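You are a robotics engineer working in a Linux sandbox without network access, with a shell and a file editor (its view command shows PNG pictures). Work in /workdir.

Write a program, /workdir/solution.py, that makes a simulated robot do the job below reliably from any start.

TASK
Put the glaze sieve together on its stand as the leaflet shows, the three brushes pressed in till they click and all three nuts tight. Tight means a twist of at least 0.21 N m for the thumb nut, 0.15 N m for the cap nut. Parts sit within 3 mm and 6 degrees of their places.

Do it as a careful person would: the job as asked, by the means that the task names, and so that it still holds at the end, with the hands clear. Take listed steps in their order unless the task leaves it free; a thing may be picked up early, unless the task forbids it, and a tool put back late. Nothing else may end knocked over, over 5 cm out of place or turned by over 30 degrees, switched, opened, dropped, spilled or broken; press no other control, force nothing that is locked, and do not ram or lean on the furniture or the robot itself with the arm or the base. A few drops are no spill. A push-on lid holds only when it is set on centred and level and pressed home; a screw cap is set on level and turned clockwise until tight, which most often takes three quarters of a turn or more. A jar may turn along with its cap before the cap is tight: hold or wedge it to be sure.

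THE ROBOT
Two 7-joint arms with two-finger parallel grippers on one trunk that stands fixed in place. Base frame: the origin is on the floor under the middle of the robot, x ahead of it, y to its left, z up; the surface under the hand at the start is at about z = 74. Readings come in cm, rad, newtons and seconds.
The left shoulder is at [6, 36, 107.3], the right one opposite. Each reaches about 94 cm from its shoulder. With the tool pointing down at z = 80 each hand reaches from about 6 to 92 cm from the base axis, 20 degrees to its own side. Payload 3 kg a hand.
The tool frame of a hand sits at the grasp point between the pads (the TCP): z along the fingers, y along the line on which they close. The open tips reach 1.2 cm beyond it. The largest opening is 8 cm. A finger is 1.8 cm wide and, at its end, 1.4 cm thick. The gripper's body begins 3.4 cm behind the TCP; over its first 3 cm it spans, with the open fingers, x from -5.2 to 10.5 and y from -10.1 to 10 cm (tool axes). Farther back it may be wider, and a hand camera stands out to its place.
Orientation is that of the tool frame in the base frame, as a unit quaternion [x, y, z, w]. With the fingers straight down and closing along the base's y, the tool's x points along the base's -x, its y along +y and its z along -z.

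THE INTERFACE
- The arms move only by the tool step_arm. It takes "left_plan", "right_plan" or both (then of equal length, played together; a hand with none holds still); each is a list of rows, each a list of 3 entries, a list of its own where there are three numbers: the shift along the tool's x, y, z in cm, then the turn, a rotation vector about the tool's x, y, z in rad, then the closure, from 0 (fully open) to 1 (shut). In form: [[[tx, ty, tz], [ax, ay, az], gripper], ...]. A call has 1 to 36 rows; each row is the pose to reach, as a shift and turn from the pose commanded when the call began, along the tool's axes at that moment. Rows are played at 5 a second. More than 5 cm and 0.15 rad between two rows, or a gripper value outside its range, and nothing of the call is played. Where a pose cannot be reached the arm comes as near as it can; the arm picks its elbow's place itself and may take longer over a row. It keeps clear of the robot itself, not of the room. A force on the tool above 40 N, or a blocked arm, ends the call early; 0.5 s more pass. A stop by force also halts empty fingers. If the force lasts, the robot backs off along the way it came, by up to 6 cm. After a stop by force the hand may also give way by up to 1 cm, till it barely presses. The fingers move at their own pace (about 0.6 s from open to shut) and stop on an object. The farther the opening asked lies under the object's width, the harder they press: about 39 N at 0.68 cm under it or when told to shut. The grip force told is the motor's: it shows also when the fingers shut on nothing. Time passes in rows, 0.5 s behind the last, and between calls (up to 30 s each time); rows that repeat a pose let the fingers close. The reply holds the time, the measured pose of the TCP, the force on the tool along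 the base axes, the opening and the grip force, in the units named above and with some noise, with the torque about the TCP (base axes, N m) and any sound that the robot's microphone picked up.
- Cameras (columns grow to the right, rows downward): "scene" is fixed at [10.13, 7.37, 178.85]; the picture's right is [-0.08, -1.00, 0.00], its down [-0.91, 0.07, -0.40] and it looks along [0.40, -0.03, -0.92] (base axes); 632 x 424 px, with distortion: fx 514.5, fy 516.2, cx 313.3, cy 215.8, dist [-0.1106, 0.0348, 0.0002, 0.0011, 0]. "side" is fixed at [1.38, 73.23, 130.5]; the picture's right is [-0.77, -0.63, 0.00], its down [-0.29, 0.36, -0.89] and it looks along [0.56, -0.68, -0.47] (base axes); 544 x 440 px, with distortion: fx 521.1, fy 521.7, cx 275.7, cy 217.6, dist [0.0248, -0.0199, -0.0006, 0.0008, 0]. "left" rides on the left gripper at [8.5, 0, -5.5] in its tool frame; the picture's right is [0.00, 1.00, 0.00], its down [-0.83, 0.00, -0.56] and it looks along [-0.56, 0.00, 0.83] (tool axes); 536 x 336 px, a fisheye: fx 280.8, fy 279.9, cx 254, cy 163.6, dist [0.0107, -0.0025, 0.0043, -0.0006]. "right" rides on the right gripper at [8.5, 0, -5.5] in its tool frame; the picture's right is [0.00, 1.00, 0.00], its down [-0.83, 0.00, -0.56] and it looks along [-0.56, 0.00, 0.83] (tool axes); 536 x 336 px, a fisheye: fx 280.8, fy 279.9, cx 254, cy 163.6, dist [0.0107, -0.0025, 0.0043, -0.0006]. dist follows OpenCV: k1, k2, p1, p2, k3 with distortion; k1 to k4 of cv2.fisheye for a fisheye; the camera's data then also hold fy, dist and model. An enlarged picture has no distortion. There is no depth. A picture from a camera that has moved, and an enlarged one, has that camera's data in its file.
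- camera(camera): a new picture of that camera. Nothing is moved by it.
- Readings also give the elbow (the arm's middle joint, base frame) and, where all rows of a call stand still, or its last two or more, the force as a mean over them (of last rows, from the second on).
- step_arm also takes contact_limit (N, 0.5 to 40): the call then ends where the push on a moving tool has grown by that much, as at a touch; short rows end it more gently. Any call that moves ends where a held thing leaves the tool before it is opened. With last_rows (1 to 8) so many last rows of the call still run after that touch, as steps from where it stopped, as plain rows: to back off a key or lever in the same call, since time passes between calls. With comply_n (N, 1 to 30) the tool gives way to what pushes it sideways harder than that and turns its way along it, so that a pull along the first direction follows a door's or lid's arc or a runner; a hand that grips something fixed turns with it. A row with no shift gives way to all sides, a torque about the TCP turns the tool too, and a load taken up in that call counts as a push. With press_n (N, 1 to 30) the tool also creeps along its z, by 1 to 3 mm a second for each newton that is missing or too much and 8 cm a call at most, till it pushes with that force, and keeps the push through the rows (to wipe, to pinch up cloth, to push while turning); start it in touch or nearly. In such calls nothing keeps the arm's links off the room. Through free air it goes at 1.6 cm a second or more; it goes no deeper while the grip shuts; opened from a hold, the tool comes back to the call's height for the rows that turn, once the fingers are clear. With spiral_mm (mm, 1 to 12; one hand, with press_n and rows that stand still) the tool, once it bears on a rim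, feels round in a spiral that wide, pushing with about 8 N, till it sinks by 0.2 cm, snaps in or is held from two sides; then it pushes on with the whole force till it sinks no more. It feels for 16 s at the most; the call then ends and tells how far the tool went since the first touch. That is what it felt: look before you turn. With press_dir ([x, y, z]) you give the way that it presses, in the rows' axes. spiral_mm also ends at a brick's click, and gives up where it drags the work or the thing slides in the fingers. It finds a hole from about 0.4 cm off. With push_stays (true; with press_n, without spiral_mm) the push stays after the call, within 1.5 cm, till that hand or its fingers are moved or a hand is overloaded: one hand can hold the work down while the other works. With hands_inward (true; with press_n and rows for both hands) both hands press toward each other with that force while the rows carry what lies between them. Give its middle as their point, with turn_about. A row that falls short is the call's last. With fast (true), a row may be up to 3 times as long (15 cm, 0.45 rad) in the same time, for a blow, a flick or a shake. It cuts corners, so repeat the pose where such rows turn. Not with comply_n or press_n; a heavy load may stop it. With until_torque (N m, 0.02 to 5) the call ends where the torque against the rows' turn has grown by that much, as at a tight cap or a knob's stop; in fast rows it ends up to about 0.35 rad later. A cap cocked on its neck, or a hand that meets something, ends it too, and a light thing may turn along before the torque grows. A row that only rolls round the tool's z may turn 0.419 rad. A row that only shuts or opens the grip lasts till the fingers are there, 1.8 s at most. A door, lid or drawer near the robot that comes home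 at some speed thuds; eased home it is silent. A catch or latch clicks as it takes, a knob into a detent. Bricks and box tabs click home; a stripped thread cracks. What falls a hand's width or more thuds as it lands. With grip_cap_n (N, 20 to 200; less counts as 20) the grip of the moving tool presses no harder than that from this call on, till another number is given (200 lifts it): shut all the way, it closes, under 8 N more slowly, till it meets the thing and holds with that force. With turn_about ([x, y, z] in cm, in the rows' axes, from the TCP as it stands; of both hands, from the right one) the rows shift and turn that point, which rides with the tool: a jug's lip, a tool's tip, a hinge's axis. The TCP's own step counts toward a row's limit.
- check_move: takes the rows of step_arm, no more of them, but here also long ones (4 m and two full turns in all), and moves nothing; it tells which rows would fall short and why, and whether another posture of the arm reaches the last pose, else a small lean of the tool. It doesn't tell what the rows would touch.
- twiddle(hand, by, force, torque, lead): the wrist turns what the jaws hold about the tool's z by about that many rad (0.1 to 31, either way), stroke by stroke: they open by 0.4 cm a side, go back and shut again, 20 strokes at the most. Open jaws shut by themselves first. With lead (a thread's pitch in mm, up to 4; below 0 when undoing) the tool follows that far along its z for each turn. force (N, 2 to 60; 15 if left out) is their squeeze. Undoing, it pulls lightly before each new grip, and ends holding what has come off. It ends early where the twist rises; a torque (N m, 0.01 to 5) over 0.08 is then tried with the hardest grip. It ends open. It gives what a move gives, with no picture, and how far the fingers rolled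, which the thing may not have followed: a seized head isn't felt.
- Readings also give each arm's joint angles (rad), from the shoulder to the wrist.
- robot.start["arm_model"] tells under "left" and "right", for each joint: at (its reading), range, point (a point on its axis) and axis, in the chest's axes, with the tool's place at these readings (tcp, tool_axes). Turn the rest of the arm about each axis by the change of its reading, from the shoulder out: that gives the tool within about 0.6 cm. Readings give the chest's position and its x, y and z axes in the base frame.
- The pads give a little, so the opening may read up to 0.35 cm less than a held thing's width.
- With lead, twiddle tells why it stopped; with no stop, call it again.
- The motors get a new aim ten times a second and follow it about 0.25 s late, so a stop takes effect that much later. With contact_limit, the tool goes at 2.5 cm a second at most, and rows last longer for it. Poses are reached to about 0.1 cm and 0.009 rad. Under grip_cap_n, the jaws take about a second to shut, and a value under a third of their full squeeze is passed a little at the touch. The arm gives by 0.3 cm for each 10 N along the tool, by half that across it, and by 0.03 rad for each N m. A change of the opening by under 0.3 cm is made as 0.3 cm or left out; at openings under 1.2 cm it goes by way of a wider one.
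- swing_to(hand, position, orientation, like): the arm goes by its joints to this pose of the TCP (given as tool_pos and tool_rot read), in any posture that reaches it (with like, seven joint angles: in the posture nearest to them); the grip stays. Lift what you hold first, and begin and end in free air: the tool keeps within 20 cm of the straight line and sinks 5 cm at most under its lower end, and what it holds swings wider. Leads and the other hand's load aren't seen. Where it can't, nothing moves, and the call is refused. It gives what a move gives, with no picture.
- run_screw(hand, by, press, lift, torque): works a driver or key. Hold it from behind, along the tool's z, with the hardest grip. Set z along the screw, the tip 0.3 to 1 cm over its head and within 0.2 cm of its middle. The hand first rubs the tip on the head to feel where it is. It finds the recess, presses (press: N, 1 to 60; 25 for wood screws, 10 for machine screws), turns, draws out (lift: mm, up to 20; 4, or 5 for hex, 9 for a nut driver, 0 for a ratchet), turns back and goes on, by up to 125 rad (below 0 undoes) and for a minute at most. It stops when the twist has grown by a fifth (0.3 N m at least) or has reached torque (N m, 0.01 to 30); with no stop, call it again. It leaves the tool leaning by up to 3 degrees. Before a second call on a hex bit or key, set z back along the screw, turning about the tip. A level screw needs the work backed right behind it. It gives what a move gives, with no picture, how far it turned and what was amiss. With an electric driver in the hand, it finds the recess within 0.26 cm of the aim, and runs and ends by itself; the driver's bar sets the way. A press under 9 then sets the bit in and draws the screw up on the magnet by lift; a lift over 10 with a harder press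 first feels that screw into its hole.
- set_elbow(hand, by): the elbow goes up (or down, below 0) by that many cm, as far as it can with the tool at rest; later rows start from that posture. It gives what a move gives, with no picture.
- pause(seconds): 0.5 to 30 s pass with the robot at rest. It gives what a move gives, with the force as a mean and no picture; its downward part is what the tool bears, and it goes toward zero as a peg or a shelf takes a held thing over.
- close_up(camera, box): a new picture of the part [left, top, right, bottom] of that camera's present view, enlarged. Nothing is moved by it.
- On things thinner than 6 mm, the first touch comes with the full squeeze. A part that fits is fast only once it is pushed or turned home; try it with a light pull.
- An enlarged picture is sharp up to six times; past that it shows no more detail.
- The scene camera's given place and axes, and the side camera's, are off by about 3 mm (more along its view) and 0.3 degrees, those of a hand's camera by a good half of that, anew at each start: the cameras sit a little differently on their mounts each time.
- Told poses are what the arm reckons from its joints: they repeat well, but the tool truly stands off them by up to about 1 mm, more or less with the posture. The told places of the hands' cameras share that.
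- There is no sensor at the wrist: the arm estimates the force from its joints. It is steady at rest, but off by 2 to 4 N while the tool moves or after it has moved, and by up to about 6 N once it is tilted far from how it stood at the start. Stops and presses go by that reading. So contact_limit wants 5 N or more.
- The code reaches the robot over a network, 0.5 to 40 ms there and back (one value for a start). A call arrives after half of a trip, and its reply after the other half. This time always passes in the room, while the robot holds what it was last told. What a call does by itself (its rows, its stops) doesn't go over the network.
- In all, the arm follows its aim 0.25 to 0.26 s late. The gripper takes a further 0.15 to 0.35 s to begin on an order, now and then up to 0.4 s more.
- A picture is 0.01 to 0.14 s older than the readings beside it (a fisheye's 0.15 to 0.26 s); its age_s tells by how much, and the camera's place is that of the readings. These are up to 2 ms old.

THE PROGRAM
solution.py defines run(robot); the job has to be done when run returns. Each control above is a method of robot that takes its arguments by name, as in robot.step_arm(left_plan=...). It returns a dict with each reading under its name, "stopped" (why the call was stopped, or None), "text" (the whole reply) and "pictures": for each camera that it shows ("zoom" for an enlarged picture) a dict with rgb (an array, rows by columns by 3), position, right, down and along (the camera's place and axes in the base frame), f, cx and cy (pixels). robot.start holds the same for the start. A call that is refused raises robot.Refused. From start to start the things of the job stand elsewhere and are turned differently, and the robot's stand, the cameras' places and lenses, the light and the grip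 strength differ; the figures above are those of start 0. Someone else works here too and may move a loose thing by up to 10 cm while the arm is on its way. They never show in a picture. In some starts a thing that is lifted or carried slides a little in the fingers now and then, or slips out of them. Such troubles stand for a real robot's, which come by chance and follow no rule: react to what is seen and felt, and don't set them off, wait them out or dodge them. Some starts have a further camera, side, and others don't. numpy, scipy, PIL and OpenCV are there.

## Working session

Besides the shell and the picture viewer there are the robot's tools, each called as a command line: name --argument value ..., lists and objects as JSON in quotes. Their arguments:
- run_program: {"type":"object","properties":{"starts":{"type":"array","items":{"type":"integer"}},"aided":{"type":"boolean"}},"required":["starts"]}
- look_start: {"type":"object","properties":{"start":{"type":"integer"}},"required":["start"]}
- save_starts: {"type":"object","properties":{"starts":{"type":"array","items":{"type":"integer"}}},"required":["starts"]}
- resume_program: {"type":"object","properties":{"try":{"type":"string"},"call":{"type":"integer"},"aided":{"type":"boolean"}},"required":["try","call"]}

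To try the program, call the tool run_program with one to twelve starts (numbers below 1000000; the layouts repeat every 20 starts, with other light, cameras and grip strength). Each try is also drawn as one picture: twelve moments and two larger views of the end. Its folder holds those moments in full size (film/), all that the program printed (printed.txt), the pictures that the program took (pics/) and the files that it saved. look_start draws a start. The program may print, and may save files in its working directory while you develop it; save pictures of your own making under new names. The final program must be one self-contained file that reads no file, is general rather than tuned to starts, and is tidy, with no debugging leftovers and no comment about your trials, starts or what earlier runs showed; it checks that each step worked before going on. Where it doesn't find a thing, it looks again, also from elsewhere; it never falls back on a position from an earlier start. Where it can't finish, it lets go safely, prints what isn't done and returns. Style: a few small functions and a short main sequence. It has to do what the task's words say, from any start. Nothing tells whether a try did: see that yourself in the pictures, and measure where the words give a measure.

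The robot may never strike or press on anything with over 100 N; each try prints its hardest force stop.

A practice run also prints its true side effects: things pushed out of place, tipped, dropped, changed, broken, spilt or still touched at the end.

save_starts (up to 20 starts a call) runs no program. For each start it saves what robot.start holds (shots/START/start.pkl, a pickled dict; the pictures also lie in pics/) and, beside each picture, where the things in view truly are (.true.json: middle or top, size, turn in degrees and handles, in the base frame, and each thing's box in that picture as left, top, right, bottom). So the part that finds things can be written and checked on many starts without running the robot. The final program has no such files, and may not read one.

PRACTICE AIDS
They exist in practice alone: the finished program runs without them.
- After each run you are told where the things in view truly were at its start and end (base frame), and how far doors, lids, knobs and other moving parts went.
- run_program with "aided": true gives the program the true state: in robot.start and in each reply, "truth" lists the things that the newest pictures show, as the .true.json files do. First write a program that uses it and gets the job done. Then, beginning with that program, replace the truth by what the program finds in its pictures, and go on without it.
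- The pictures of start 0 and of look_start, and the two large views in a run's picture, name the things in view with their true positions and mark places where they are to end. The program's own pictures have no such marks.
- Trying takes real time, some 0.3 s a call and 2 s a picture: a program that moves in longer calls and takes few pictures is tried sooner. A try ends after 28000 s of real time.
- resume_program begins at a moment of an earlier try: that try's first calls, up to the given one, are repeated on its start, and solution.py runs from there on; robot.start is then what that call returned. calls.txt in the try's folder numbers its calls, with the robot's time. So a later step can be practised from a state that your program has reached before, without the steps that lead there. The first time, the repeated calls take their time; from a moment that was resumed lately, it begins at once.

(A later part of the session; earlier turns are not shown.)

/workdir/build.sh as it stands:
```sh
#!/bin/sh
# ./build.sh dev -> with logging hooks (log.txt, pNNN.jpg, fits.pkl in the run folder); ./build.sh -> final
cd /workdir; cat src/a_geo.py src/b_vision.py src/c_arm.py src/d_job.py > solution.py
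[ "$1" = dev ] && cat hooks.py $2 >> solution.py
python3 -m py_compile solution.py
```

```bash
cd /workdir && cat src/a_geo.py
```

```text
"""Assembles the glaze sieve on its stand, in the order of the leaflet.

Lengths are in cm and angles in degrees; a pose is a 4x4 matrix. Every thing is described by one
solid model, which serves to find it in pictures, to tell what hides what, and to keep the hands clear.
"""
import re
from collections import Counter
from contextlib import suppress
from dataclasses import dataclass, replace
from functools import lru_cache, partial
from itertools import combinations, islice, permutations, product
from operator import attrgetter, itemgetter

import cv2
import numpy as np
from numpy.linalg import inv, norm
from scipy.spatial import ConvexHull
from scipy.spatial.transform import Rotation

TABLE = 74.0
first, by_cost = itemgetter(0), attrgetter("cost")


class Trouble(Exception):
    """A step did not work."""


# ---------------------------------------------------------------- poses

def pose(at=(0, 0, 0), yaw=0.0, tilt=0.0, spin=0.0):
    """A frame at a point, turned about z, then about its own y, then about its own z."""
    frame = np.eye(4)
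    frame[:3, :3] = Rotation.from_euler("ZYZ", [yaw, tilt, spin], degrees=True).as_matrix()
    frame[:3, 3] = at
    return frame


def moved(frame, points):
    return np.asarray(points, float) @ frame[:3, :3].T + frame[:3, 3]


def raised(frame, height):
    return pose((0, 0, height)) @ frame


def on_table(point):
    return np.array([point[0], point[1], TABLE])


def gap(a, b):
    return norm(a[:3, 3] - b[:3, 3])


def unit(v):
    return v / (norm(v, axis=-1, keepdims=True) + 1e-12)


def heading(yaw):
    return np.array([np.cos(np.radians(yaw)), np.sin(np.radians(yaw)), 0.0])


def bearing(v):
    return np.degrees(np.arctan2(v[1], v[0]))


def yaw_of(frame):
    return bearing(frame[:3, 1]) - 90


def tilt_of(frame):
    return np.degrees(np.arccos(np.clip(frame[2, 2], -1, 1)))


def wrap(angle, period=360):
    return (angle + period / 2) % period - period / 2


# ---------------------------------------------------------------- solids

class Round:
    """An upright cylinder or cone (r may be a pair: below, above). A cut is open above, and below at the foot."""

    def __init__(self, z0, z1, r, colour=None, at=(0, 0), cut=False):
        self.z, self.r = np.array([z0, z1], float), np.broadcast_to(r, 2).astype(float)
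        self.at, self.colour, self.cut = np.array([*at, 0.0]), colour, cut
        self.bottom, self.top = (z0 or -3, z1 + 3) if cut else (z0, z1)

    def distance(self, p):
        radius = np.interp(p[..., 2], self.z, self.r)
        side = np.hypot(p[..., 0] - self.at[0], p[..., 1] - self.at[1]) - radius
        ends = np.maximum(self.bottom - p[..., 2], p[..., 2] - self.top)
        return np.where((side > 0) & (ends > 0), np.hypot(side, ends), np.maximum(side, ends))

    def ring(self, z, r, step):
        a = np.linspace(0, 2 * np.pi, int(2 * np.pi * r / step) + 4, endpoint=False)
        out = np.c_[np.cos(a), np.sin(a), 0 * a]
        return self.at + r * out + (0, 0, z), np.cross((0, 0, 1), out)

    def edges(self, step, eye):
        """Points and directions of the two rims and of the two outlines seen from the eye."""
        lines = [self.ring(z, r, step) for z, r in zip(self.z, self.r)]
        away = eye - self.at - (0, 0, self.z[0])
        reach = self.r[0] + np.diff(self.r)[0] / np.diff(self.z)[0] * away[2]
        if abs(reach) < norm(away[:2]) and not self.cut:
            half = np.degrees(np.arccos(reach / norm(away[:2])))
            for out in (heading(bearing(away) - half), heading(bearing(away) + half)):
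                lines.append(line(*(self.at + r * out + (0, 0, z) for z, r in zip(self.z, self.r)), step))
        return lines

    def surface(self, step):
        outline = [(0, self.z[0]), *zip(self.r, self.z), (0, self.z[1])]
        rings = [p for a, b in zip(outline, outline[1:])
                 for p in np.linspace(a, b, int(norm(np.subtract(a, b)) / step) + 2)]
        return np.vstack([self.ring(z, r, step)[0] for r, z in rings])


class Hull:
    """The convex solid round some corners. A cut goes right through along z."""

    def __init__(self, corners, colour=None, cut=False):
        self.hull, self.colour, self.cut = ConvexHull(corners), colour, cut
        planes = np.unique(self.hull.equations.round(6), axis=0)
        self.planes = planes[planes[:, 2] == 0] if cut else planes

    def distance(self, p):
        return (p @ self.planes[:, :3].T + self.planes[:, 3]).max(axis=-1)

    def edges(self, step, eye):
        hull = self.hull
        return [line(*hull.points[np.delete(face, k)], step)
                for i, face in enumerate(hull.simplices) for k, j in enumerate(hull.neighbors[i])
                if i < j and hull.equations[i, :3] @ hull.equations[j, :3] < 0.6]

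    def surface(self, step):
        points = []
        for corners in self.hull.points[self.hull.simplices]:
            n = int(norm(corners - np.roll(corners, 1, axis=0), axis=1).max() / step) + 1
            points.append(np.array([(i, j, n - i - j) for i in range(n + 1) for j in range(n + 1 - i)]) @ corners / n)
        return np.vstack(points)


def line(a, b, step):
    n = int(norm(b - a) / step) + 1
    return a + np.outer((np.arange(n) + 0.5) / n, b - a), np.tile(unit(b - a), (n, 1))


def box(x, y, z, colour=None, cut=False):
    return Hull(list(product(x, y, z)), colour, cut)


def both(a):
    return -a, a


class Shape:
    """Solids that are added or cut away in their order."""

    def __init__(self, *solids):
        self.solids = solids
        self.colour = next((solid.colour for solid in solids if solid.colour), None)
        self.low, self.high = self.surface().min(axis=0), self.surface().max(axis=0)
        self.middle = (self.low + self.high) / 2
        self.radius = norm(self.surface() - self.middle, axis=1).max()

    def __contains__(self, piece):
        return set(piece.solids) <= set(self.solids)

    def distance(self, p):
        d = np.full(p.shape[:-1], 99.0)
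        for solid in self.solids:
            d = np.maximum(d, -solid.distance(p)) if solid.cut else np.minimum(d, solid.distance(p))
        return d

    def edges(self, step, eye):
        lines = [edge for solid in self.solids for edge in solid.edges(step, eye)]
        points, directions = (np.vstack(column) for column in zip(*lines))
        keep = thinned(points, step / 4)
        keep = keep[abs(self.distance(points[keep])) < 0.02]
        return points[keep], directions[keep]

    @lru_cache(maxsize=None)
    def surface(self, step=0.5, colour=None):
        points = np.vstack([s.surface(step) for s in self.solids if colour in (None, s.colour)])
        points = points[abs(self.distance(points)) < 0.02]
        return points[thinned(points, step / 2)]


def thinned(points, step):
    return np.unique(np.round(points / step), axis=0, return_index=True)[1]


# ---------------------------------------------------------------- the things

POST = 9.7
RING_OUT = 3.3
KNOB = 5.2
SQUARE_PLAY = 5.0
RINGS = [RING_OUT * heading(a)[:2] for a in (0, 120, 240)]

STAND = Shape(
    Round(5.6, 7, 7.6, "green"), box(both(2), both(11.1), (5.6, 7), "green"),
    Round(6.4, 7, 6.2, cut=True), Round(0, 6.4, 5.3, cut=True), Round(0, 4.6, (3.2, 6.25)),
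    *(solid for side in both(1) for solid in (
        box(both(5.5), (8.6 * side, 12 * side), (0, 0.6), "green"),
        box(both(2), (8.9 * side, 11.1 * side), (0.6, 5.6), "green"),
        Round(7, 13, 0.8, at=(0, POST * side)), Round(13, 15.45, 0.4, at=(0, POST * side)),
        Round(15.45, 15.6, (0.4, 0.3), at=(0, POST * side)))))
SCREEN = Shape(
    Round(0, 1.3, 6.1), Round(1.3, 1.4, (6.1, 6.0)), Round(0.4, 1.4, 5.3, "yellow", cut=True),
    Round(0.4, 1.8, 1.1), Round(1.8, 3.4, 0.6), Round(3.4, 3.6, (0.6, 0.45)))
SQUARE = Shape(
    box(both(0.49), both(0.49), (7.5, 8.35)),
    Hull([(x, y, z) for half, z in ((0.49, 8.35), (0.34, 8.6)) for x, y in product(both(half), repeat=2)]),
    Round(8.6, 9.58, 0.29), Round(9.58, 9.7, (0.29, 0.2)))
ROTOR = Shape(
    *(Round(0, 0.7, 1.68, "orange", at) for at in RINGS), *(Round(0, 0.7, 1.17, at=at, cut=True) for at in RINGS),
    Round(0, 2.45, 1.2, "orange"), Round(2.45, 2.75, (1.2, 0.85), "orange"), Round(2.75, 7.5, 0.7), *SQUARE.solids)
BRUSH = Shape(
    Round(0, 1.05, (1.0, 1.05)), Round(1.05, 1.95, 1.1), Round(1.95, 3.2, 1.4, "blue"),
    Round(3.2, 3.35, (1.4, 1.25), "blue"))
HOPPER = Shape(
    Round(0, 1.4, 6.6, "white"), Round(1.4, 6, (6.6, 7.8), "white"),
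    Round(0, 1.4, 6.2, "white", cut=True), Round(1.4, 6, (6.2, 7.4), "white", cut=True))
BRIDGE = Shape(
    box(both(11.2), both(1.7), (0, 1.2), "white"), Round(0, 1.2, 1.13, cut=True),
    *(Round(0, 1.2, 0.5, at=(x, 0), cut=True) for x in both(POST)))
BUSH = Shape(
    Round(0, 0.17, (0.92, 1.07), "yellow"), Round(0.17, 1.2, 1.07, "yellow"), Round(1.2, 2.2, 1.5, "yellow"),
    Round(0, 2.2, 0.76, cut=True))
NUT = Shape(Round(0, 0.42, 0.8, "black"), Round(0.42, 1.5, 1.48, "black"), Round(0, 1.5, 0.4, cut=True))
CRANK = Shape(
    Hull([(x, side * y, z) for x, y in ((-1.15, 0.8), (-0.7, 1.15), (5.7, 0.9), (6.25, 0.5))
          for side in both(1) for z in (0, 1.2)], "red"),
    box(both(0.54), both(0.54), (0, 1.2), cut=True), Round(1.2, 4.1, 0.85, at=(KNOB, 0)),
    Round(4.1, 4.6, (0.85, 0.6), at=(KNOB, 0)))
CAP = Shape(Round(0, 0.42, 0.8, "yellow"), Round(0, 0.42, 0.32, cut=True), Round(0.42, 1.65, 1.28, "yellow"))

# What rises over the stand once a part is on.
OUTLINES = {"rotor": Shape(Round(8, 18, 0.8)), "hopper": Shape(Round(7, 13, 7.8)),
            "bridge": Shape(box(both(1.7), both(11.2), (13, 15.8))), "crank": Shape(Round(15.7, 20.3, 6.2))}


def panel(across, up):
    """The wedge under a rectangle of the leaflet's sloping face."""
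    face = moved(pose(tilt=-55), list(product(up, across, [0])))
    return Hull(np.r_[face, face * (1, 1, 0)])


LEAFLET = Shape(panel(both(21), (0, 29.7)), panel(both(10.25), (0.7, 26.3)), panel((0, 20.5), (0.7, 26.3)),
                panel(both(20.5), (9.2, 17.8)))


def pads(width):
    return Shape(*(box(both(0.9), (side * width / 2, side * (width / 2 + 0.94)), (-0.47, 1.01)) for side in both(1)))


@lru_cache(maxsize=None)
def gripper(width):
    """A hand with this opening, in its tool frame."""
    def finger(side):
        def section(z, half, inner, outer):
            return [(x, side * (width / 2 + y), z) for x in both(half) for y in (inner, outer)]
        return (Hull(section(1.15, 0.9, 0, 1.45) + section(-0.8, 0.9, 0, 1.45)),
                Hull(section(-0.8, 0.9, 0.7, 1.45) + section(-2.5, 1.05, 1.7, 2.6)),
                Hull(section(-2.5, 1.05, 1.0, 2.6) + section(-3.4, 1.05, 1.0, 2.6)))

    def profile(outline, half):
        return Hull([(x, y, z) for x, z in outline for y in both(half)])

    return Shape(
        *finger(-1), *finger(1),
        profile([(side * x, z) for x, z in ((2.05, -3.4), (2.6, -8), (3.15, -9.3), (3.15, -11.3)) for side in both(1)], 10.2),
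        Round(-26, -11.2, 4.6), box(both(3.3), (0, 9.2), (-15, -11.3)), box((-5.2, -2.8), both(1.25), (-8.2, -4.6)),
        profile([(9.3, -4.8), (10.9, -7), (8.9, -8.4), (7.2, -6.3)], 1.3),
        profile([(2.6, -8.9), (2.9, -9.9), (8.2, -7.9), (7.8, -6.8)], 0.5))


HAND_CAMERA = (8.5, 0, -5.5)
WRIST = Shape(Round(-5.8, 9, 5.4), Round(9, 13.3, (5.4, 4.4)), box((0, 20), both(5.4), (-5.8, 12)))


def distance_to(things, points, most=2.0):
    """How far each point lies from the nearest of the things, given as (shape, pose)."""
    flat = points.reshape(-1, 3)
    nearest = np.full(len(flat), most)
    for shape, frame in things:
        local = moved(inv(frame), flat)
        near = (abs(local - shape.middle) < shape.high - shape.middle + most).all(axis=1)
        if near.any():
            nearest[near] = np.minimum(nearest[near], shape.distance(local[near]))
    return nearest.reshape(points.shape[:-1])


@dataclass(eq=False)
class Grip:
    """A pose of the hand in a part's frame. Only a fitting grip serves to set the part in."""
    hand: np.ndarray
    width: float
    cost: float
    fitting: bool

    @property
    def opening(self):
        return max(self.width + 1.2, 2.2)


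LEANS = (-35, -27, -20, -10, 0, 10, 20, 27, 35, 45, 55)


def grips(width, tips, leans=LEANS, x=0.0, yaws=(0,), cost=0.0, fitting=True):
    """Grips that lean about the line of closing, with the finger tips this high over the part's foot."""
    return [Grip(pose((x, 0, tips + heading(abs(lean)) @ (1.15, 0.9, 0)), yaw, 180 + lean),
                 width, cost + abs(lean) / 15, fitting) for lean in leans for yaw in yaws]


def sideways(plain):
    """The same grips with the hand tipped toward one finger, for tight places."""
    return [Grip(grip.hand @ pose(yaw=90, tilt=roll, spin=-90), grip.width, grip.cost + 4, False)
            for grip in plain for roll in both(8)]


def off_centre(width, tips):
    """Grips with the edge of the pads, for a part that stands right against something."""
    return [grip for x in both(0.55) for grip in grips(width, tips, (-20, -10, 0, 10, 20, 35), x, cost=6, fitting=False)]


def by_waist(width, height, x=0.0, yaws=(0,)):
    """Grips for a toppled part that close across its axis."""
    return [Grip(pose((x, 0, height), yaw, tilt) @ pose((0, 0, -0.3)), width, 2, False)
            for yaw in yaws for tilt in range(-125, 126, 10)]


def by_ends(length, x=0.0, yaws=(0,)):
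    """Grips for a toppled part that close along its axis."""
    return [Grip(pose((x, 0, length / 2), yaw, 90, spin) @ pose((0, 0, -0.3)), length, 5, False)
            for yaw in yaws for spin in both(90)]


def small_grips(width, tips, waist, length):
    plain = grips(width, tips) + by_ends(length)
    return plain + sideways(plain) + off_centre(width, tips) + by_waist(width, waist)


@dataclass(eq=False)
class Kind:
    name: str
    shape: Shape
    period: int     # it looks the same when turned by so much; 0 if it is round
    seat: float     # the height of its foot over the table once it is set in
    rise: float     # how far above that it begins to go in
    grips: list
    toppled: tuple  # the other ways in which it can lie, as (tilt, spin)
    slack: float = 0.22  # how much higher it may stand when it is let go
    slide: float = 1.6   # how far it can slide down in the fingers and still be held

    def alike(self, frame):
        return [frame @ pose(yaw=spin) for spin in range(0, 360, self.period or 10)]

    def lying(self, yaw, tilt=0, spin=0):
        """Its pose when it rests on z = 0 with its middle over the origin."""
        turn = pose(yaw=yaw, tilt=tilt, spin=spin)
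        x, y, _ = moved(turn, self.shape.middle)
        return pose((-x, -y, -moved(turn, self.shape.surface())[:, 2].min())) @ turn

    def turns(self, tilt=0, spin=0):
        period = 360 if tilt % 180 else self.period
        return [self.lying(yaw, tilt, spin) for yaw in np.arange(0, period or 1, 35 / self.shape.radius)]


ROUND = range(0, 360, 10)
ON_SIDE_OR_HEAD = ((90, 0), (180, 0))
KINDS = {kind.name: kind for kind in (
    Kind("screen", SCREEN, 0, 6.4, 0.6, grips(1.15, 2.05, (-20, -10, 0, 10, 20, 30)), ()),
    Kind("rotor", ROTOR, 120, 8.2, 1.8,
         grips(1.35, 5.7, LEANS[:-2], yaws=ROUND[:12]) + by_waist(1.35, 5.4, yaws=[60]), ((108.6, 60),), slide=4),
    Kind("brush", BRUSH, 0, 6.95, 1.95, small_grips(2.7, 2.2, 2.6, 3.3), ((78, 0), *ON_SIDE_OR_HEAD), slack=0.55),
    Kind("hopper", HOPPER, 0, 7.0, 0.8, grips(0.4, 4.5, (-45, 45, 55), 7.5, both(90)), ()),
    Kind("bridge", BRIDGE, 180, 13.0, 2.6, grips(3.4, 0.2, [35], 1) + grips(3.4, 0.2, [-24], -1.6, cost=2), ()),
    Kind("bush", BUSH, 0, 13.0, 4.9, small_grips(2.95, 1.35, 1.7, 2.2), ((68, 0), *ON_SIDE_OR_HEAD), slack=0.95),
    Kind("thumb nut", NUT, 0, 15.0, 0.6, small_grips(2.9, 0.3, 0.9, 1.45), ON_SIDE_OR_HEAD),
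    Kind("crank", CRANK, 360, 15.7, 2.2,
         grips(2.15, 0.2, (-20, -10, 0, 10), 0.6) + grips(1.7, 2.5, x=KNOB, yaws=ROUND, fitting=False)
         + by_waist(1.7, 3.2, KNOB, both(90)) + by_ends(1.2, 1.8, ROUND), ((90, 90), (90, -90))),
    Kind("cap nut", CAP, 0, 17.4, 0.5, small_grips(2.5, 0.4, 1.0, 1.8), ON_SIDE_OR_HEAD))}
```

```bash
cd /workdir && ls runs | tail -15; cat runs/070_start1728/printed.txt | tail -20; ls runs/070_start1728 | head -30; cat hooks.py; ls ex; cat lg
```

```text
069_start1617
069_start1618
069_start1628
070_start1700
070_start1703
070_start1704
070_start1705
070_start1707
070_start1708
070_start1709
070_start1710
070_start1715
070_start1716
070_start1719
070_start1728
Mishap: the fingers missed the cap nut.
Mishap: no hand can get at the cap nut.
Mishap: no hand can get at the cap nut.
Mishap: no hand can get at the cap nut.
Mishap: no hand can get at the cap nut.
Mishap: no hand can get at the cap nut.
Mishap: no hand can get at the cap nut.
Stopped: this step keeps going wrong. Not done: cap nut, tightening the cap nut, turning the crank to the right, checking that the bush is still home.
real 1274 s
calls.txt
film
film.png
fits.pkl
joints.pkl
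log.txt
p001.jpg
p002.jpg
p003.jpg
p004.jpg
p005.jpg
p006.jpg
p007.jpg
p008.jpg
p009.jpg
p010.jpg
p011.jpg
p012.jpg
p013.jpg
p014.jpg
p015.jpg
p016.jpg
p017.jpg
p018.jpg
p019.jpg
p020.jpg
p021.jpg
p022.jpg
p023.jpg
p024.jpg


# ======== development hooks (not part of the final program)
import time as _t, pickle as _p, os as _os, traceback as _tb
np.set_printoptions(precision=2,suppress=True,linewidth=200)
_log=open('log.txt','w'); _T0=_t.time(); _N=[0]; _G={'depth':0}
def L(*a): print('%4d %4d'%(_t.time()-_T0,_G.get('sim',0)),*a,file=_log,flush=True)
def _f(F): return '%s y%.1f t%.1f'%(F[:3,3],wrap(yaw_of(F)),tilt_of(F))
_NAMES={id(v):k for k,v in list(globals().items()) if isinstance(v,Shape)}
_TN={'mesh screen':'SCREEN','brush rotor':'ROTOR','sieve hopper':'HOPPER','sieve bridge':'BRIDGE','brass bush':'BUSH','sieve crank':'CRANK','sieve brush':'BRUSH','thumb nut':'NUT','cap nut':'CAP'}
_fit=fit
def fit(picture,shape,frame,spread,others=(),pivot=None):
    G,s=_fit(picture,shape,frame,spread,others,pivot); n=_NAMES.get(id(shape),'pads'); who=[s.name for s in _tb.extract_stack()[:-1] if s.name not in('<genexpr>','best_fit')][-1]
    if not hasattr(picture,'n'):
        _N[0]+=1; picture.n=_N[0]; cv2.imwrite('p%03d.jpg'%picture.n,np.uint8(picture.rgb.clip(0,255))[...,::-1],[1,93])
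    with open('fits.pkl','ab') as f: _p.dump(dict(n=picture.n,data={k:v for k,v in picture.data.items() if k!='rgb'},eye=picture.eye,axes=picture.axes,shape=n,frame=frame,spread=spread,pivot=pivot,out=G,share=s,who=who,truth=_G.get('truth'),
        others=[(_NAMES.get(id(a)) or float(2*a.solids[3].hull.points[:,1].min()),b) for a,b in others]),f)
    if who not in('fit_leaning','readings_of','read_rotor','<listcomp>'):
        m=moved(G,shape.middle); tr=[t for t in _G.get('truth') or [] if _TN.get(t['name'])==n]; tr=min(tr,key=lambda t:norm(t['centre']-m)) if tr else None
        L('   fit',who,'p%03d'%picture.n,n,'%.2f'%s,_f(G),'d',G[:3,3]-frame[:3,3],'ERR %s y%d t%d'%(m-tr['centre'],tr['yaw'],tr['tilt']) if tr else '')
    return G,s
def _wrap(name,show):
    f=globals()[name]
    def g(*a,**k):
        try: r=f(*a,**k)
        except Trouble as e: L(name,'TROUBLE',e); raise
        L(name,show(r,*a)); return r
    globals()[name]=g
_wrap('recognise',lambda r,p,kind,c,reach,*a:'p%03d %s r%d %.2f %s'%(getattr(p,'n',0),kind.name,reach,r[0],_f(r[1]) if r[1] is not None else c[:3,3]))
_wrap('in_reach',lambda r,b,pl:'%s %d %s'%(_tb.extract_stack()[-3].name,len(pl),r and '%s %.1f %s %s %s'%(r.part.kind.name,r.cost,r.arm.side,r.arm.coordinates(r.pick).round(),r.arm.coordinates(r.place).round())))
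for _n in ('set_in','leave_seated','look_at','pick_up','stand_down','press_brush','crank_direction','slide','turn_to_helper','tighten','get_ready','free_hands'): _wrap(_n,lambda r,*a:'ok %.2f'%r if isinstance(r,float) else 'ok')
_wrap('aim',lambda r,b,arm,*a:'goal %s held %s'%(arm.coordinates(r),arm.held[:3,3]))
_wrap('press_bush',lambda r,b:[a.frame[2,3]-4 for a in b.arms])
_wrap('read_rotor',lambda r,b,*a:_f(b.part('rotor').frame))
_attempt=attempt
def attempt(bench,step):
    L('=== MOUNT',next(n for n,s in STEPS if s is step),'call',_G['calls']); _G['bench']=bench; return _attempt(bench,step)
class _Robot:
    def __init__(s,r): s.r=r; s.start=r.start; s.Refused=r.Refused; _G['calls']=0
    def __getattr__(s,name):
        def f(**k):
            _G['calls']+=1
            try: r=getattr(s.r,name)(**k)
            except s.r.Refused as e: L('REFUSED',name,e); raise
            _G['sim']=r.get('time_s',_G.get('sim',0))
            if name in('camera','close_up'): _G['truth']=r.get('truth')
            h=k.get('hand') or ('left' if 'left_plan' in k else 'right')
            if name=='step_arm':
                with open('joints.pkl','ab') as jf: _p.dump((h,r[h+'_tool_pos'],r[h+'_tool_rot'],r[h+'_joint angles'],r[h+'_elbow']),jf)
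            extra=[l.replace("out of reach, approached as far as the arm can","out of reach").replace("(1 is at the shoulder)","")[:150] for l in r['text'].split('\n') if not l.startswith(('left_','right_','chest','time_s','stops so far','left joints','right joints','hardest press'))]
            if name=='swing_to': L('SWING',h,r[h+'_tool_pos'])
            elif name=='set_elbow': L('  elbow',h,r[h+'_tool_pos'],np.array(r[h+'_joint angles'][:3]))
            elif name=='check_move':
                if 'short' in r['text']: L('  check',r['text'][:150])
            elif name in('step_arm','twiddle','pause') and (extra or k.get('press_n') or k.get('contact_limit',12)!=12):
                L(' ',name,_G['calls'],h,{a:b for a,b in k.items() if a in('contact_limit','press_n','by')},r[h+'_tool_pos'],'F',r[h+'_ft_force'],'w',r[h+'_width'],extra)
            return r
        return f
_run=run
def run(robot):
    _run(_Robot(robot)); print('real %d s'%(_t.time()-_T0))
bushup.py
cd.py
drag.py
drop.py
elbow.py
fault.py
five.py
helper.py
hop.py
onbridge.py
press.py
quick.py
rot.py
slid.py
square.py
wrist.py
#!/bin/sh
# lg RUN START [pattern-from] [n]: brief log
f=runs/$1_start$2/log.txt
awk -v p="$3" 'p==""||$0~p{on=1} on' $f | grep -v ' r3 \|fit_leaning\|readings_of' | sed "s/the force on the tool changed by as much as was asked.*/CONTACT/; s/stopped in //; s/contact_limit/cl/; s/array//g; s/  */ /g; s/ hand would fall short//" | cut -c1-${W:-170} | head -${4:-60}
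```

```bash
cd /workdir && ./build.sh && W=200 ./lg 070 1728 "MOUNT cap nut" 40
```

```text
1088 1092 === MOUNT cap nut call 522
1093 1101 in_reach plan_to_seat 150 cap nut 3.6 left [ 49. 17. 76. -10. 0. -27.] [ 61. 13. 93. -41. 0. -27.]
1099 1112 recognise p100 cap nut r2 0.75 [49.36 16.95 74. ] y0.0 t0.0
1099 1112 look_at ok 0.12
1102 1118 pick_up TROUBLE the fingers missed the cap nut
1106 1125 elbow left [49.38, 17.01, 89.02] [ 1.34 0.18 -0.7 ]
1109 1132 elbow left [34.92, 55.01, 109.95] [ 2.22 0.69 -2.85]
1109 1132 free_hands ok
1114 1132 in_reach plan_to_seat 0 None
1115 1132 in_reach plan_to_open_spot 0 None
1115 1132 free_hands ok
1120 1132 in_reach plan_to_seat 0 None
1120 1132 in_reach plan_to_open_spot 0 None
1120 1132 free_hands ok
1132 1150 elbow left [66.95, 22.75, 97.88] [ 2.48 -0.31 -2.32]
1137 1153 elbow left [66.94, 22.78, 97.86] [ 2.64 -0.27 -2.48]
1142 1162 elbow left [34.97, 55.01, 110.1] [ 2.16 0.7 -2.79]
1159 1194 elbow right [35.05, -55.07, 109.78] [-0.28 -0.68 -0.26]
1161 1197 elbow left [34.99, 55.0, 110.11] [ 2.16 0.7 -2.79]
1163 1203 elbow left [42.88, 22.6, 98.05] [ 2.73 0.46 -2.36]
1168 1208 elbow left [42.87, 22.6, 98.04] [ 2.83 0.43 -2.46]
1170 1212 elbow left [44.78, 46.29, 98.0] [ 2.27 0.38 -2.51]
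1172 1216 elbow left [44.79, 46.29, 98.0] [ 2.56 0.33 -2.81]
1181 1233 elbow left [35.03, 55.07, 110.06] [ 2.23 0.68 -2.85]
1192 1253 in_reach plan_to_seat 0 None
1192 1253 in_reach plan_to_open_spot 0 None
1196 1260 elbow right [34.83, -54.9, 110.1] [-0.21 -0.7 -0.32]
1196 1260 free_hands ok
1201 1260 in_reach plan_to_seat 0 None
1201 1260 in_reach plan_to_open_spot 0 None
1201 1260 free_hands ok
1211 1275 elbow left [66.7, 22.46, 98.16] [ 2.48 -0.3 -2.32]
1213 1278 elbow left [66.69, 22.46, 98.15] [ 2.7 -0.24 -2.53]
1218 1287 elbow left [35.08, 55.08, 110.09] [ 2.09 0.72 -2.73]
1219 1290 elbow right [34.83, -54.88, 110.09] [-0.39 -0.68 -0.17]
1234 1319 elbow right [35.04, -54.97, 110.01] [-0.24 -0.69 -0.3 ]
1235 1322 elbow left [35.09, 55.07, 110.1] [ 2.19 0.7 -2.81]
1238 1327 elbow left [42.76, 22.61, 98.13] [ 2.82 0.43 -2.45]
1242 1333 elbow left [42.76, 22.61, 98.16] [ 2.82 0.43 -2.45]
1244 1336 elbow left [44.86, 46.22, 98.0] [ 2.2 0.39 -2.44]
```

View /workdir/runs/070_start1728/film.png

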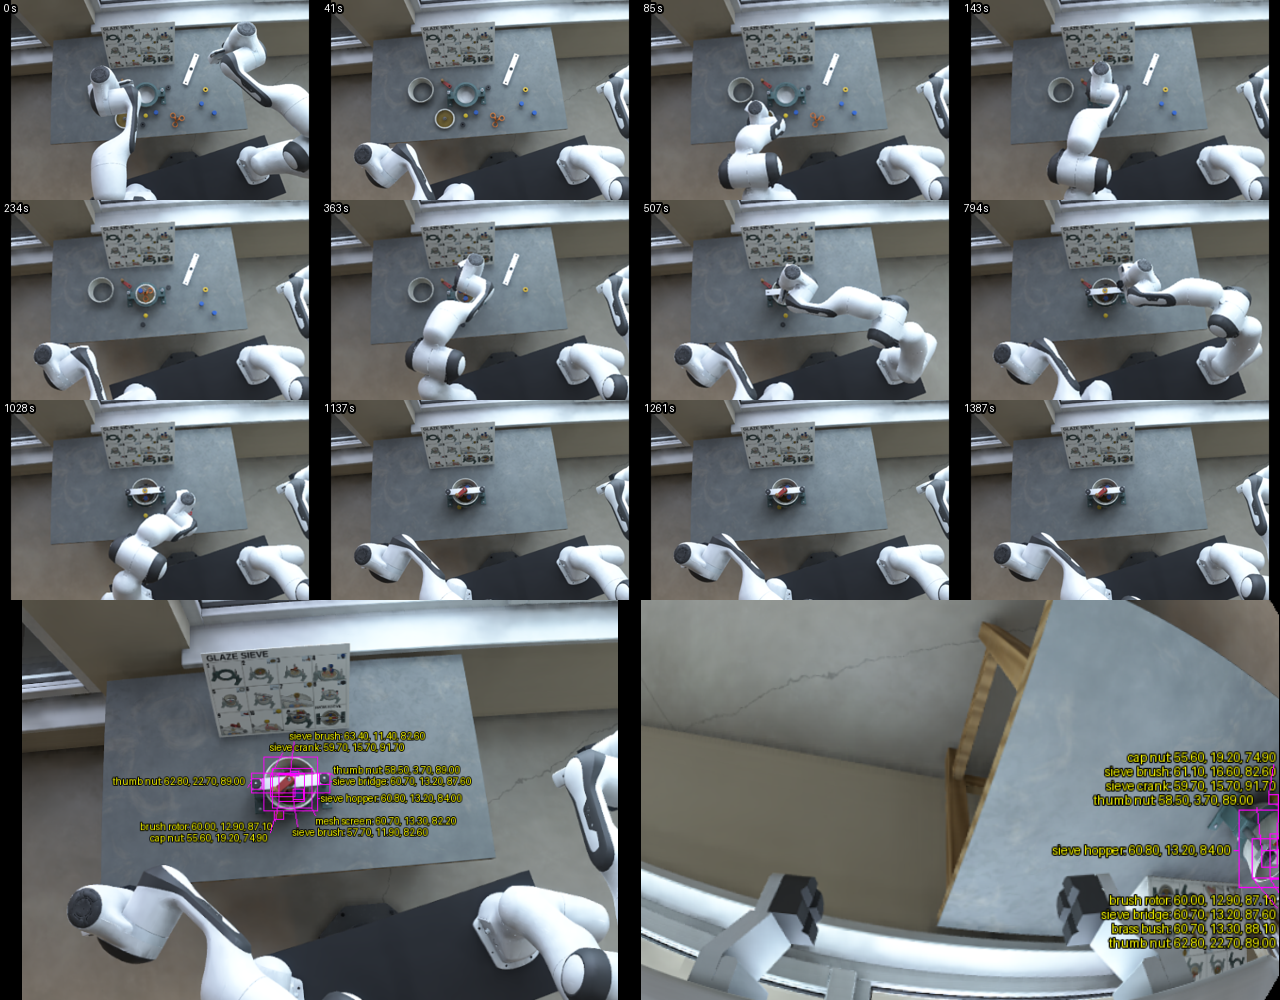

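```bash
cd /workdir && cat t_map.py; cat lib.py | head -60; cat ex/fault.py; cat ex/onbridge.py; cat ed.py
```

```text
import sys,time
from multiprocessing import Pool
for f in ('a_geo','b_vision','c_arm','d_job'): exec(open(f'/workdir/src/{f}.py').read())
def mk(stand,leaf):
    b=Bench.__new__(Bench); b.arms=[]
    for side in('left','right'):
        a=Arm.__new__(Arm); a.side=side; a.sign=1 if side=='left' else -1; a.shoulder=np.array([6,36*a.sign,107.3]); a.home=pose((35,55*a.sign,110),0,180)
        a.readings={side+'_tool_pos':a.home[:3,3],side+'_tool_rot':[0,1,0,0],side+'_width':8}; a.load=None; b.arms.append(a)
    b.stand,b.leaflet=stand,leaf; b.loose,b.mounted,b.spots,b.tried=[],[],[],[]
    return b
b=mk(pose((50.68,12.26,74),-1),pose((66.69+.45,14.45+.34,74),0))
name=sys.argv[1]; K=KINDS[name]; grown=int(sys.argv[2])
sky=b.sky(more=[(OUTLINES[n],b.stand) for n in ('rotor','hopper','bridge')[:3*grown]])
g0=K.grips; w=g0[0].width; h=K.shape.high[2]
high=[g for x in both(.55) for g in grips(w,g0[4].hand[2,3]-1.15,x=x)]; high+=sideways(high)
class Shut(Grip):
    opening=0.0
drag=[Shut(g.hand,0,0,False) for g in grips(0,h)]; drag+=[Shut(g.hand,0,0,False) for g in sideways(drag)]
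def cell(xy):
    F=b.stand@pose((*xy,0)); P=Part(K,F)
    col=moved(F,K.shape.surface()); 
    if min(distance_to(b.things(),col*(1,1,0)+(0,0,74+z)).min() for z in (.3,3,6.3))<-0.6: return '#'
    for c,G in (('.',g0),('h',high),('d',drag)):
        if any(True for g in G for _ in hand_options(b,sky,K.alike(F),g)): return c
    return 'X'
xs=np.arange(15.5,3,-.5); ys=np.arange(5,-13,-.5)
with Pool() as P: R=P.map(cell,list(product(xs,ys)))
for i,x in enumerate(xs): print('%3d'%x,' '.join(R[i*len(ys):(i+1)*len(ys)]))
import pickle,glob,time,sys
from show import sheet
from dev import load
for f in ('a_geo','b_vision'): exec(open(f'/workdir/src/{f}.py').read())
np.set_printoptions(precision=2,suppress=True,linewidth=160)
K=[0,1,3,4,5,6,8,9,13,15,18]
def data(k): return pickle.load(open(f'/workdir/data/{k}.pkl','rb'))
SH={'mesh screen':SCREEN,'brush rotor':ROTOR,'sieve hopper':HOPPER,'sieve bridge':BRIDGE,'brass bush':BUSH,'sieve crank':CRANK,'sieve brush':BRUSH,'thumb nut':NUT,'cap nut':CAP}
def tpose(t):
    F=pose(t['centre'][:2]+[t['foot_top_z'][0]],t['yaw'])
    if t['name']=='brush rotor': F=F@pose((0,-.82,0),90)
    if t['name']=='sieve crank': F=F@pose((-2.55,0,0))
    return F
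def H(pr):
    F=np.eye(4); F[:3,3],F[:3,:3]=pr; return F
def draw(pic,things,others=(),s=2,crop=False):
    im=cv2.resize(np.uint8(pic.rgb.clip(0,255)),None,fx=s,fy=s,interpolation=cv2.INTER_CUBIC); U=[]
    for sh,F in things:
        p,_=sh.edges(.1*sh.radius**.5,moved(inv(F),pic.eye)); p=moved(F,p); p=p[pic.frames(p)]; p=p[pic.unhidden(p,list(things)+list(others))]
        for u in (pic.project(p)+.5)*s-.5: cv2.circle(im,tuple(np.rint(u*8).astype(int)),9,(0,255,0),-1,cv2.LINE_AA,3); U.append(u)
    if crop and U:
        U=np.array(U); c=(U.min(0)+U.max(0))/2; r=np.ptp(U,axis=0).max()*.6; im=cv2.getRectSubPix(im,(int(2*r),int(2*r)),tuple(c))
    return im
def calib(k):
    D=data(k); C={}
    for h in ('left','right'):
        e=D[h][1]; F=H(e['pose']); p=Picture(e['zoom']); G,s=fit(p,pads(e['w']),F,(.2,.2,.2,.15,.15,.15),pivot=pose(p.eye)); C[h]=inv(G)@F
    return C
def handpose(d):
    r,dn,al=(np.array(d[k]) for k in ('right','down','along')); a=np.arctan2(.562,.827)
    x=-np.cos(a)*dn-np.sin(a)*al; z=-np.sin(a)*dn+np.cos(a)*al; R=np.c_[x,r,z]; return H((d['position']-R@[8.5,0,-5.5],R))
def loadall(p):
    out=[]
    with open(p,'rb') as f:
        while True:
            try: out.append(pickle.load(f))
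            except EOFError: return out
def runfits(run,k): return [dict(e,dir=f'/workdir/runs/{run}_start{k}') for e in loadall(f'/workdir/runs/{run}_start{k}/fits.pkl')]
def picof(e):
    p=Picture(dict(e['data'],rgb=cv2.imread(e['dir']+'/p%03d.jpg'%e['n'])[...,::-1])); p.eye,p.axes=e['eye'],e['axes']; return p
def othersof(e): return [(globals()[a] if isinstance(a,str) else gripper(round(a,1)),b) for a,b in e['others']]
# forces put_away (first and later ways), short tightening
_F={'hopper':0,'bush':1,'bridge':1,'cap nut':2}
_si=set_in
def set_in(bench,plan,seat):
    n=plan.part.kind.name
    if n in _F:
        _G['skip']=_F.pop(n); bench.bring(plan.arm, raised(plan.place, plan.part.kind.rise + 1.6)); raise Trouble('forced '+n)
    return _si(bench,plan,seat)
_sd=stand_down
def stand_down(bench,arm,place):
    if _G.get('skip'): _G['skip']-=1; raise Trouble('forced')
    return _sd(bench,arm,place)
def tighten(bench, arm, nut, pitch, torque, height):
    close_on(bench, arm, nut)
    arm.call("twiddle", hand=arm.side, by=3.5, force=15, torque=torque, lead=pitch)
    find_nut(arm, nut)
    close_on(bench, arm, nut)
_rng=np.random.default_rng(int(_t.time()*1e3)+_os.getpid()); _G['n']=0
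del STEPS[8:]
_si=set_in
def set_in(bench,plan,seat):
    if plan.part.kind.name=='brush' and _G['n']<len([p for p in bench.mounted if p.kind.name=='brush'])+1:
        _G['n']+=1; arm=plan.arm; br=next(p for p in bench.loose if p.kind.name=='bridge')
        sky=bench.sky(br)
        for k in range(60):
            tgt=br.frame@pose((_rng.uniform(-9,9),_rng.uniform(-.9,.9),1.2+_rng.choice([.4,.4,2.5])))
            opts=sorted([o for o in hand_options(bench,sky,plan.part.kind.alike(tgt),plan.grip) if o[1] is arm],key=first)
            if opts and arm.reaches(raised(opts[0][2],10),opts[0][2]): break
        else: return _si(bench,plan,seat)
        bench.bring(arm,opts[0][2]); arm.open(5); arm.move(raised(arm.frame,5),step=1)
        L('DROPPED on bridge',tgt[:3,3])
        raise Trouble('the brush slipped')
    return _si(bench,plan,seat)
import sys
def rep(path, old, new, n=1):
    s=open(path).read()
    if s.count(old)!=n: print('!!! MATCHES',s.count(old),'for',old[:70]); return
    open(path,'w').write(s.replace(old,new))
A,B,C,D,H='src/a_geo.py','src/b_vision.py','src/c_arm.py','src/d_job.py','hooks.py'
```

```bash
cd /workdir && cat src/b_vision.py
```

```text
# ---------------------------------------------------------------- seeing

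CELL = 0.2
SURE = 0.55
HUES = {"red": (358, 10, 0.2), "orange": (20, 10, 0.25), "yellow": (44, 14, 0.2), "green": (183, 25, 0.06),
        "blue": (220, 15, 0.2)}


class Picture:
    """A camera picture that can be read at points of the room."""

    def __init__(self, data, correction=pose(), tint=1):
        self.data, self.eye = data, moved(correction, data["position"])
        self.axes = np.array([data["right"], data["down"], data["along"]]) @ correction[:3, :3].T
        self.rgb = np.float32(data["rgb"] / tint)
        self.size = np.array(self.rgb.shape[1::-1])

    def project(self, points):
        data, seen = self.data, (points - self.eye) @ self.axes.T
        flat = seen[..., :2] / np.maximum(seen[..., 2:], 0.05)
        if "dist" in data:
            r, k = norm(flat, axis=-1, keepdims=True) + 1e-9, data["dist"]
            t = np.arctan(r) if data.get("model") == "fisheye" else np.minimum(r, 1.5)
            flat = flat / r * t * (1 + k[0] * t ** 2 + k[1] * t ** 4)
        return flat * (data["f"], data.get("fy", data["f"])) + (data["cx"], data["cy"])

    def grain(self, point):
        """The size of a pixel at that point."""
        return max((point - self.eye) @ self.axes[2], 1) / self.data["f"]

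    def colours(self, grid, blur):
        smooth = cv2.GaussianBlur(self.rgb, (0, 0), blur)
        return cv2.remap(smooth, np.float32(self.project(grid)), None, cv2.INTER_LINEAR, borderMode=cv2.BORDER_REPLICATE)

    def box(self, point, radius):
        """The part of the picture that shows a ball round that point."""
        middle, half = self.project(point), radius / norm(point - self.eye) * self.data["f"]
        corners = np.clip([middle - half, middle + half], 0, self.size)
        if np.ptp(corners, axis=0).min() < 10:
            raise Trouble("it is out of sight")
        return corners.ravel().tolist()

    def frames(self, points):
        return (abs(self.project(points) - self.size / 2) < self.size / 2 - 3).all(axis=-1)

    def unhidden(self, points, things, depth=20):
        steps = np.r_[0.1, np.arange(0.25, depth, max(0.3, depth / 70))]
        steps = np.minimum(steps, norm(self.eye - points, axis=1, keepdims=True) - 2)
        rays = points[:, None] + steps[..., None] * unit(self.eye - points)[:, None]
        return distance_to(things, rays, 0.1).min(axis=1, initial=1) > -0.02


def colour_cast(data):
    """How a camera tints the grey table."""
    picture, spots = Picture(data), np.array(list(product(range(36, 80, 2), range(-46, 47, 2), [TABLE])))
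    grey = np.median(picture.colours(spots[None, picture.frames(spots)], 1)[0], axis=0)
    return grey / grey.mean()


def likeness(rgb, colour):
    """How much each pixel is of that colour, from 0 to 1."""
    hue, saturation, value = cv2.split(cv2.cvtColor(rgb, cv2.COLOR_RGB2HSV))
    if colour in HUES:
        middle, width, least = HUES[colour]
        return np.exp(-(wrap(hue - middle) / width) ** 4) * np.clip(saturation / least - 1, 0, 1)
    around = cv2.morphologyEx(value, cv2.MORPH_CLOSE if colour == "black" else cv2.MORPH_OPEN, np.ones((25, 25)))
    return np.clip(abs(np.log((value + 1) / (around + 1))) * 6 - 0.6, 0, 1) * (saturation * value < 0.25 * value + 5)


def edge_field(rgb):
    """Edges as complex numbers: twice the angle of their normal, with a length of up to 1."""
    light = np.log(rgb + 25)
    light -= 0.8 * cv2.GaussianBlur(light, (0, 0), 2)
    slope = (cv2.Sobel(light, -1, 1, 0) + 1j * cv2.Sobel(light, -1, 0, 1)) / 8
    return (slope ** 2).sum(axis=2) / ((abs(slope) ** 2).sum(axis=2) + 0.05 ** 2)


def match_map(picture, shape, turns, centre, half):
    """For the places round a centre: how well the shape matches there, and in which of its turns."""
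    level = centre[2] + moved(turns[0], shape.middle)[2]
    depth = picture.eye[2] - level

    def flattened(points):
        on_level = picture.eye + (points - picture.eye) * depth / (picture.eye[2] - points[:, 2:])
        return (on_level - centre)[:, :2] / CELL

    def cues(frame):
        def shown(points):
            return picture.unhidden(moved(frame, points), [(shape, frame)], 2 * shape.radius)
        points, directions = shape.edges(0.25 * shape.radius ** 0.6, moved(inv(frame), picture.eye))
        keep = shown(points)
        at, ahead = (flattened(moved(frame, p[keep])) for p in (points, points + directions / 100))
        yield "edge", at, -(unit(ahead - at) @ (1, -1j)) ** 2 / len(at)
        if shape.colour:
            points = shape.surface(0.6 * shape.radius ** 0.5, shape.colour)
            at = flattened(moved(frame, points[shown(points)]))
            yield "colour", at, np.full(len(at), 1 / max(len(at), 1))

    templates = [list(cues(pose(centre) @ turn)) for turn in turns]
    margin = int(max(abs(at).max(initial=0) for template in templates for _, at, _ in template)) + 2
    span = np.arange(-half - margin, half + margin + 1) * CELL
    grid = np.dstack([*np.meshgrid(span + centre[0], span + centre[1]), np.full((len(span),) * 2, level)])
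    rgb = picture.colours(grid, np.clip(0.6 * CELL / picture.grain(centre), 0.4, 8))
    maps = {"edge": edge_field(rgb), "colour": likeness(rgb, shape.colour)}

    def response(cue, at, weights):
        column, row = np.rint(at).astype(int).T + margin
        windows = np.lib.stride_tricks.sliding_window_view(maps[cue], (2 * half + 1,) * 2)
        found = np.tensordot(weights.astype(maps[cue].dtype), windows[row, column], 1).real
        return found if cue == "edge" else np.interp(found, (0, 0.6), (0.7 if shape.colour == "white" else 0.1, 1))

    scores = np.array([np.prod([response(*cue) for cue in template], axis=0) for template in templates])
    return scores.max(axis=0), scores.argmax(axis=0)


def scan(picture, shape, turns, centre, reach):
    """The likeliest poses of a shape that stands within reach of a centre, the best first."""
    tiles = int(np.ceil(reach / (norm(picture.eye - centre) * min(0.2, 0.5 / shape.middle[2]))))
    half, found = int(reach / tiles / CELL) + 1, []
    for x, y in product(np.arange(1 - tiles, tiles, 2) * reach / tiles, repeat=2):
        tile = centre + np.array((x, y, 0))
        if tiles == 1 or picture.frames(tile + half * CELL * np.array(list(product((-1, 0, 1), (-1, 0, 1), [0])))).any():
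            score, turn = match_map(picture, shape, turns, tile, half)
            for row, column in np.argwhere((score > 0.08) & (score == cv2.dilate(score, np.ones((7, 7))))):
                place = tile + CELL * np.array((column - half, row - half, 0))
                found.append((score[row, column], pose(place) @ turns[turn[row, column]]))
    return sorted(found, key=first, reverse=True)


def candidates(picture, shape, turns, centre, reach, others):
    """The results of a scan that are neither inside other things nor mostly hidden by them."""
    for match, frame in scan(picture, shape, turns, centre, reach):
        if distance_to(others, moved(frame, shape.middle)) > 0.85:
            if picture.unhidden(moved(frame, shape.surface(shape.radius / 2)), others, 35).mean() > 0.35:
                yield match, frame


def edge_marks(picture, shape, frame, others, reach):
    """The shape's visible edge points, the direction across each, and the picture's edges along that."""
    grain = max(picture.grain(moved(frame, shape.middle)), 0.012)
    points, along = shape.edges(0.1 * shape.radius ** 0.5, moved(inv(frame), picture.eye))
    points, along = moved(frame, points), along @ frame[:3, :3].T
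    across = np.cross(along, unit(points - picture.eye))
    keep = picture.frames(points) & (norm(across, axis=1) > 0.3)
    keep[keep] = picture.unhidden(points[keep], [(shape, frame), *others])
    if keep.sum() < 12:
        raise Trouble("it is out of sight")
    points, along, across = points[keep], along[keep], unit(across[keep])
    offsets = np.arange(-reach - 4 * grain, reach + 4 * grain, grain / 2)
    grid = points[:, None] + offsets[:, None] * across[:, None]
    light = np.log(25 + sum(picture.colours(grid + k * grain * along[:, None], 0.8) for k in (-2, 0, 2)) / 3)
    slope = norm(np.gradient(light, axis=1), axis=2)
    peaks = slope * (slope == cv2.dilate(slope, np.ones((1, 7))))
    best = np.argsort(-peaks, axis=1)[:, :6]
    strength = np.take_along_axis(peaks, best, axis=1) ** 2
    return points, across, offsets[best], strength / (strength + 0.015 ** 2), max(1.3 * grain, 0.03)


def fit(picture, shape, frame, spread, others=(), pivot=None):
    """Lays the shape's edges on the picture's. Gives the pose and the share of the edges that were found.

    The spread tells how far off the pose may be: along and about the pivot's x, y and z.
    """
    pivot = pose(frame[:3, 3]) if pivot is None else pivot
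    sigma = np.r_[spread[:3], np.radians(spread[3:])]
    reach = 2 * (sigma[:3].max() + sigma[3:].max() * shape.radius) + 0.1

    def changed(change):
        step = pose(change[:3] * sigma[:3])
        step[:3, :3] = Rotation.from_rotvec(change[3:] * sigma[3:]).as_matrix()
        return pivot @ step @ inv(pivot) @ frame

    change, trials = np.zeros(6), np.r_[np.zeros((1, 6)), np.random.default_rng(0).normal(size=(40, 6))]
    for scale in (1, 0.2):
        points, across, offsets, strength, blur = edge_marks(picture, shape, changed(change), others, reach * scale + 0.05)
        lever = np.c_[across @ pivot[:3, :3], np.cross(points - pivot[:3, 3], across) @ pivot[:3, :3]] * sigma
        offsets = offsets + (lever @ change)[:, None]
        guesses, trust = change + trials * scale, 40 / blur ** 2 / len(points)
        for width in np.r_[np.geomspace(max(reach * scale / 5, blur), blur, 7), blur, blur]:
            miss = offsets - (guesses @ lever.T)[..., None]
            match = strength * np.exp(-0.5 * (miss / width) ** 2)
            miss, match = np.take_along_axis(miss, match.argmax(axis=2)[..., None], 2), match.max(axis=2)
            weighted = trust * match[:, None] * lever.T
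            guesses = guesses + np.linalg.solve(weighted @ lever + np.eye(6), weighted @ miss - guesses[..., None])[..., 0]
        winner = np.argmax(match.mean(axis=1) - (guesses ** 2).sum(axis=1) / 120)
        change = guesses[winner]
    return changed(change), match[winner].mean()


def best_fit(picture, shape, frames, spread, others=()):
    return max((fit(picture, shape, frame, spread, others) for frame in frames), key=itemgetter(1))


def fit_leaning(picture, shape, frame, others):
    """Fits a part that has come to rest with one side on another thing."""
    for _ in range(3):
        frame, share = fit(picture, shape, frame, (0.3, 0.3, 0, 12, 12, 5), others)
        ray = picture.eye - frame[:3, 3]
        frame = pose(ray / ray[2] * (TABLE - moved(frame, shape.surface())[:, 2].min())) @ frame
    return frame, share


def readings_of(picture, kind, rest, centre, reach, others):
    """The ways to read a picture as a part that rests so: how sure each is, and its pose."""
    on_side = rest[0] % 180
    spread = (0.15, 0.15, 0, 0, 0, 15 / kind.shape.radius if kind.period or on_side else 0)
    for turns in np.array_split(kind.turns(*rest), 6 if on_side else 1):
        for match, frame in islice(candidates(picture, kind.shape, turns, centre, reach, others), 1 if on_side else 2):
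            with suppress(Trouble):
                if match > 0.18 or not on_side:
                    frame, share = fit(picture, kind.shape, frame, spread, others)
                    yield max((match + 2 * share) / 3, share - 0.07) - 0.03 * any(rest), frame


def ground(point, things):
    """The spot under a point where a part comes to rest: on the table, or on the bridge if that lies there."""
    bridge = [(shape, frame) for shape, frame in things if shape is BRIDGE]
    return on_table(point) + (0, 0, BRIDGE.high[2] * (distance_to(bridge, on_table(point)) < 0.1))


def recognise(picture, kind, guess, reach, others, fallen=True):
    """How surely a part of this kind lies within reach of a guessed pose, from 0 to 1, and its pose."""
    def merit(reading):
        """A nut on its head shows all the edges of an upright one, and a few faint ones more."""
        sure, frame = reading
        return sure + (tilt_of(frame) > 135) * (0.15 if tilt_of(guess) > 135 else 0.07)

    centre, best = ground(moved(guess, kind.shape.middle), others), (0, guess)
    for rest in ((0, 0), *kind.toppled * fallen):
        if best[0] < 0.72 or rest[0] == 180:
            best = max([best, *readings_of(picture, kind, rest, centre, reach, others)], key=merit)
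    if fallen and kind.shape.radius > 4 and 0.3 < best[0] < SURE:
        for start in (guess, best[1]):
            with suppress(Trouble):
                frame, share = fit_leaning(picture, kind.shape, start, others)
                if tilt_of(frame) > 5 and share > 0.62:
                    return SURE + 0.01, frame
    return best
```

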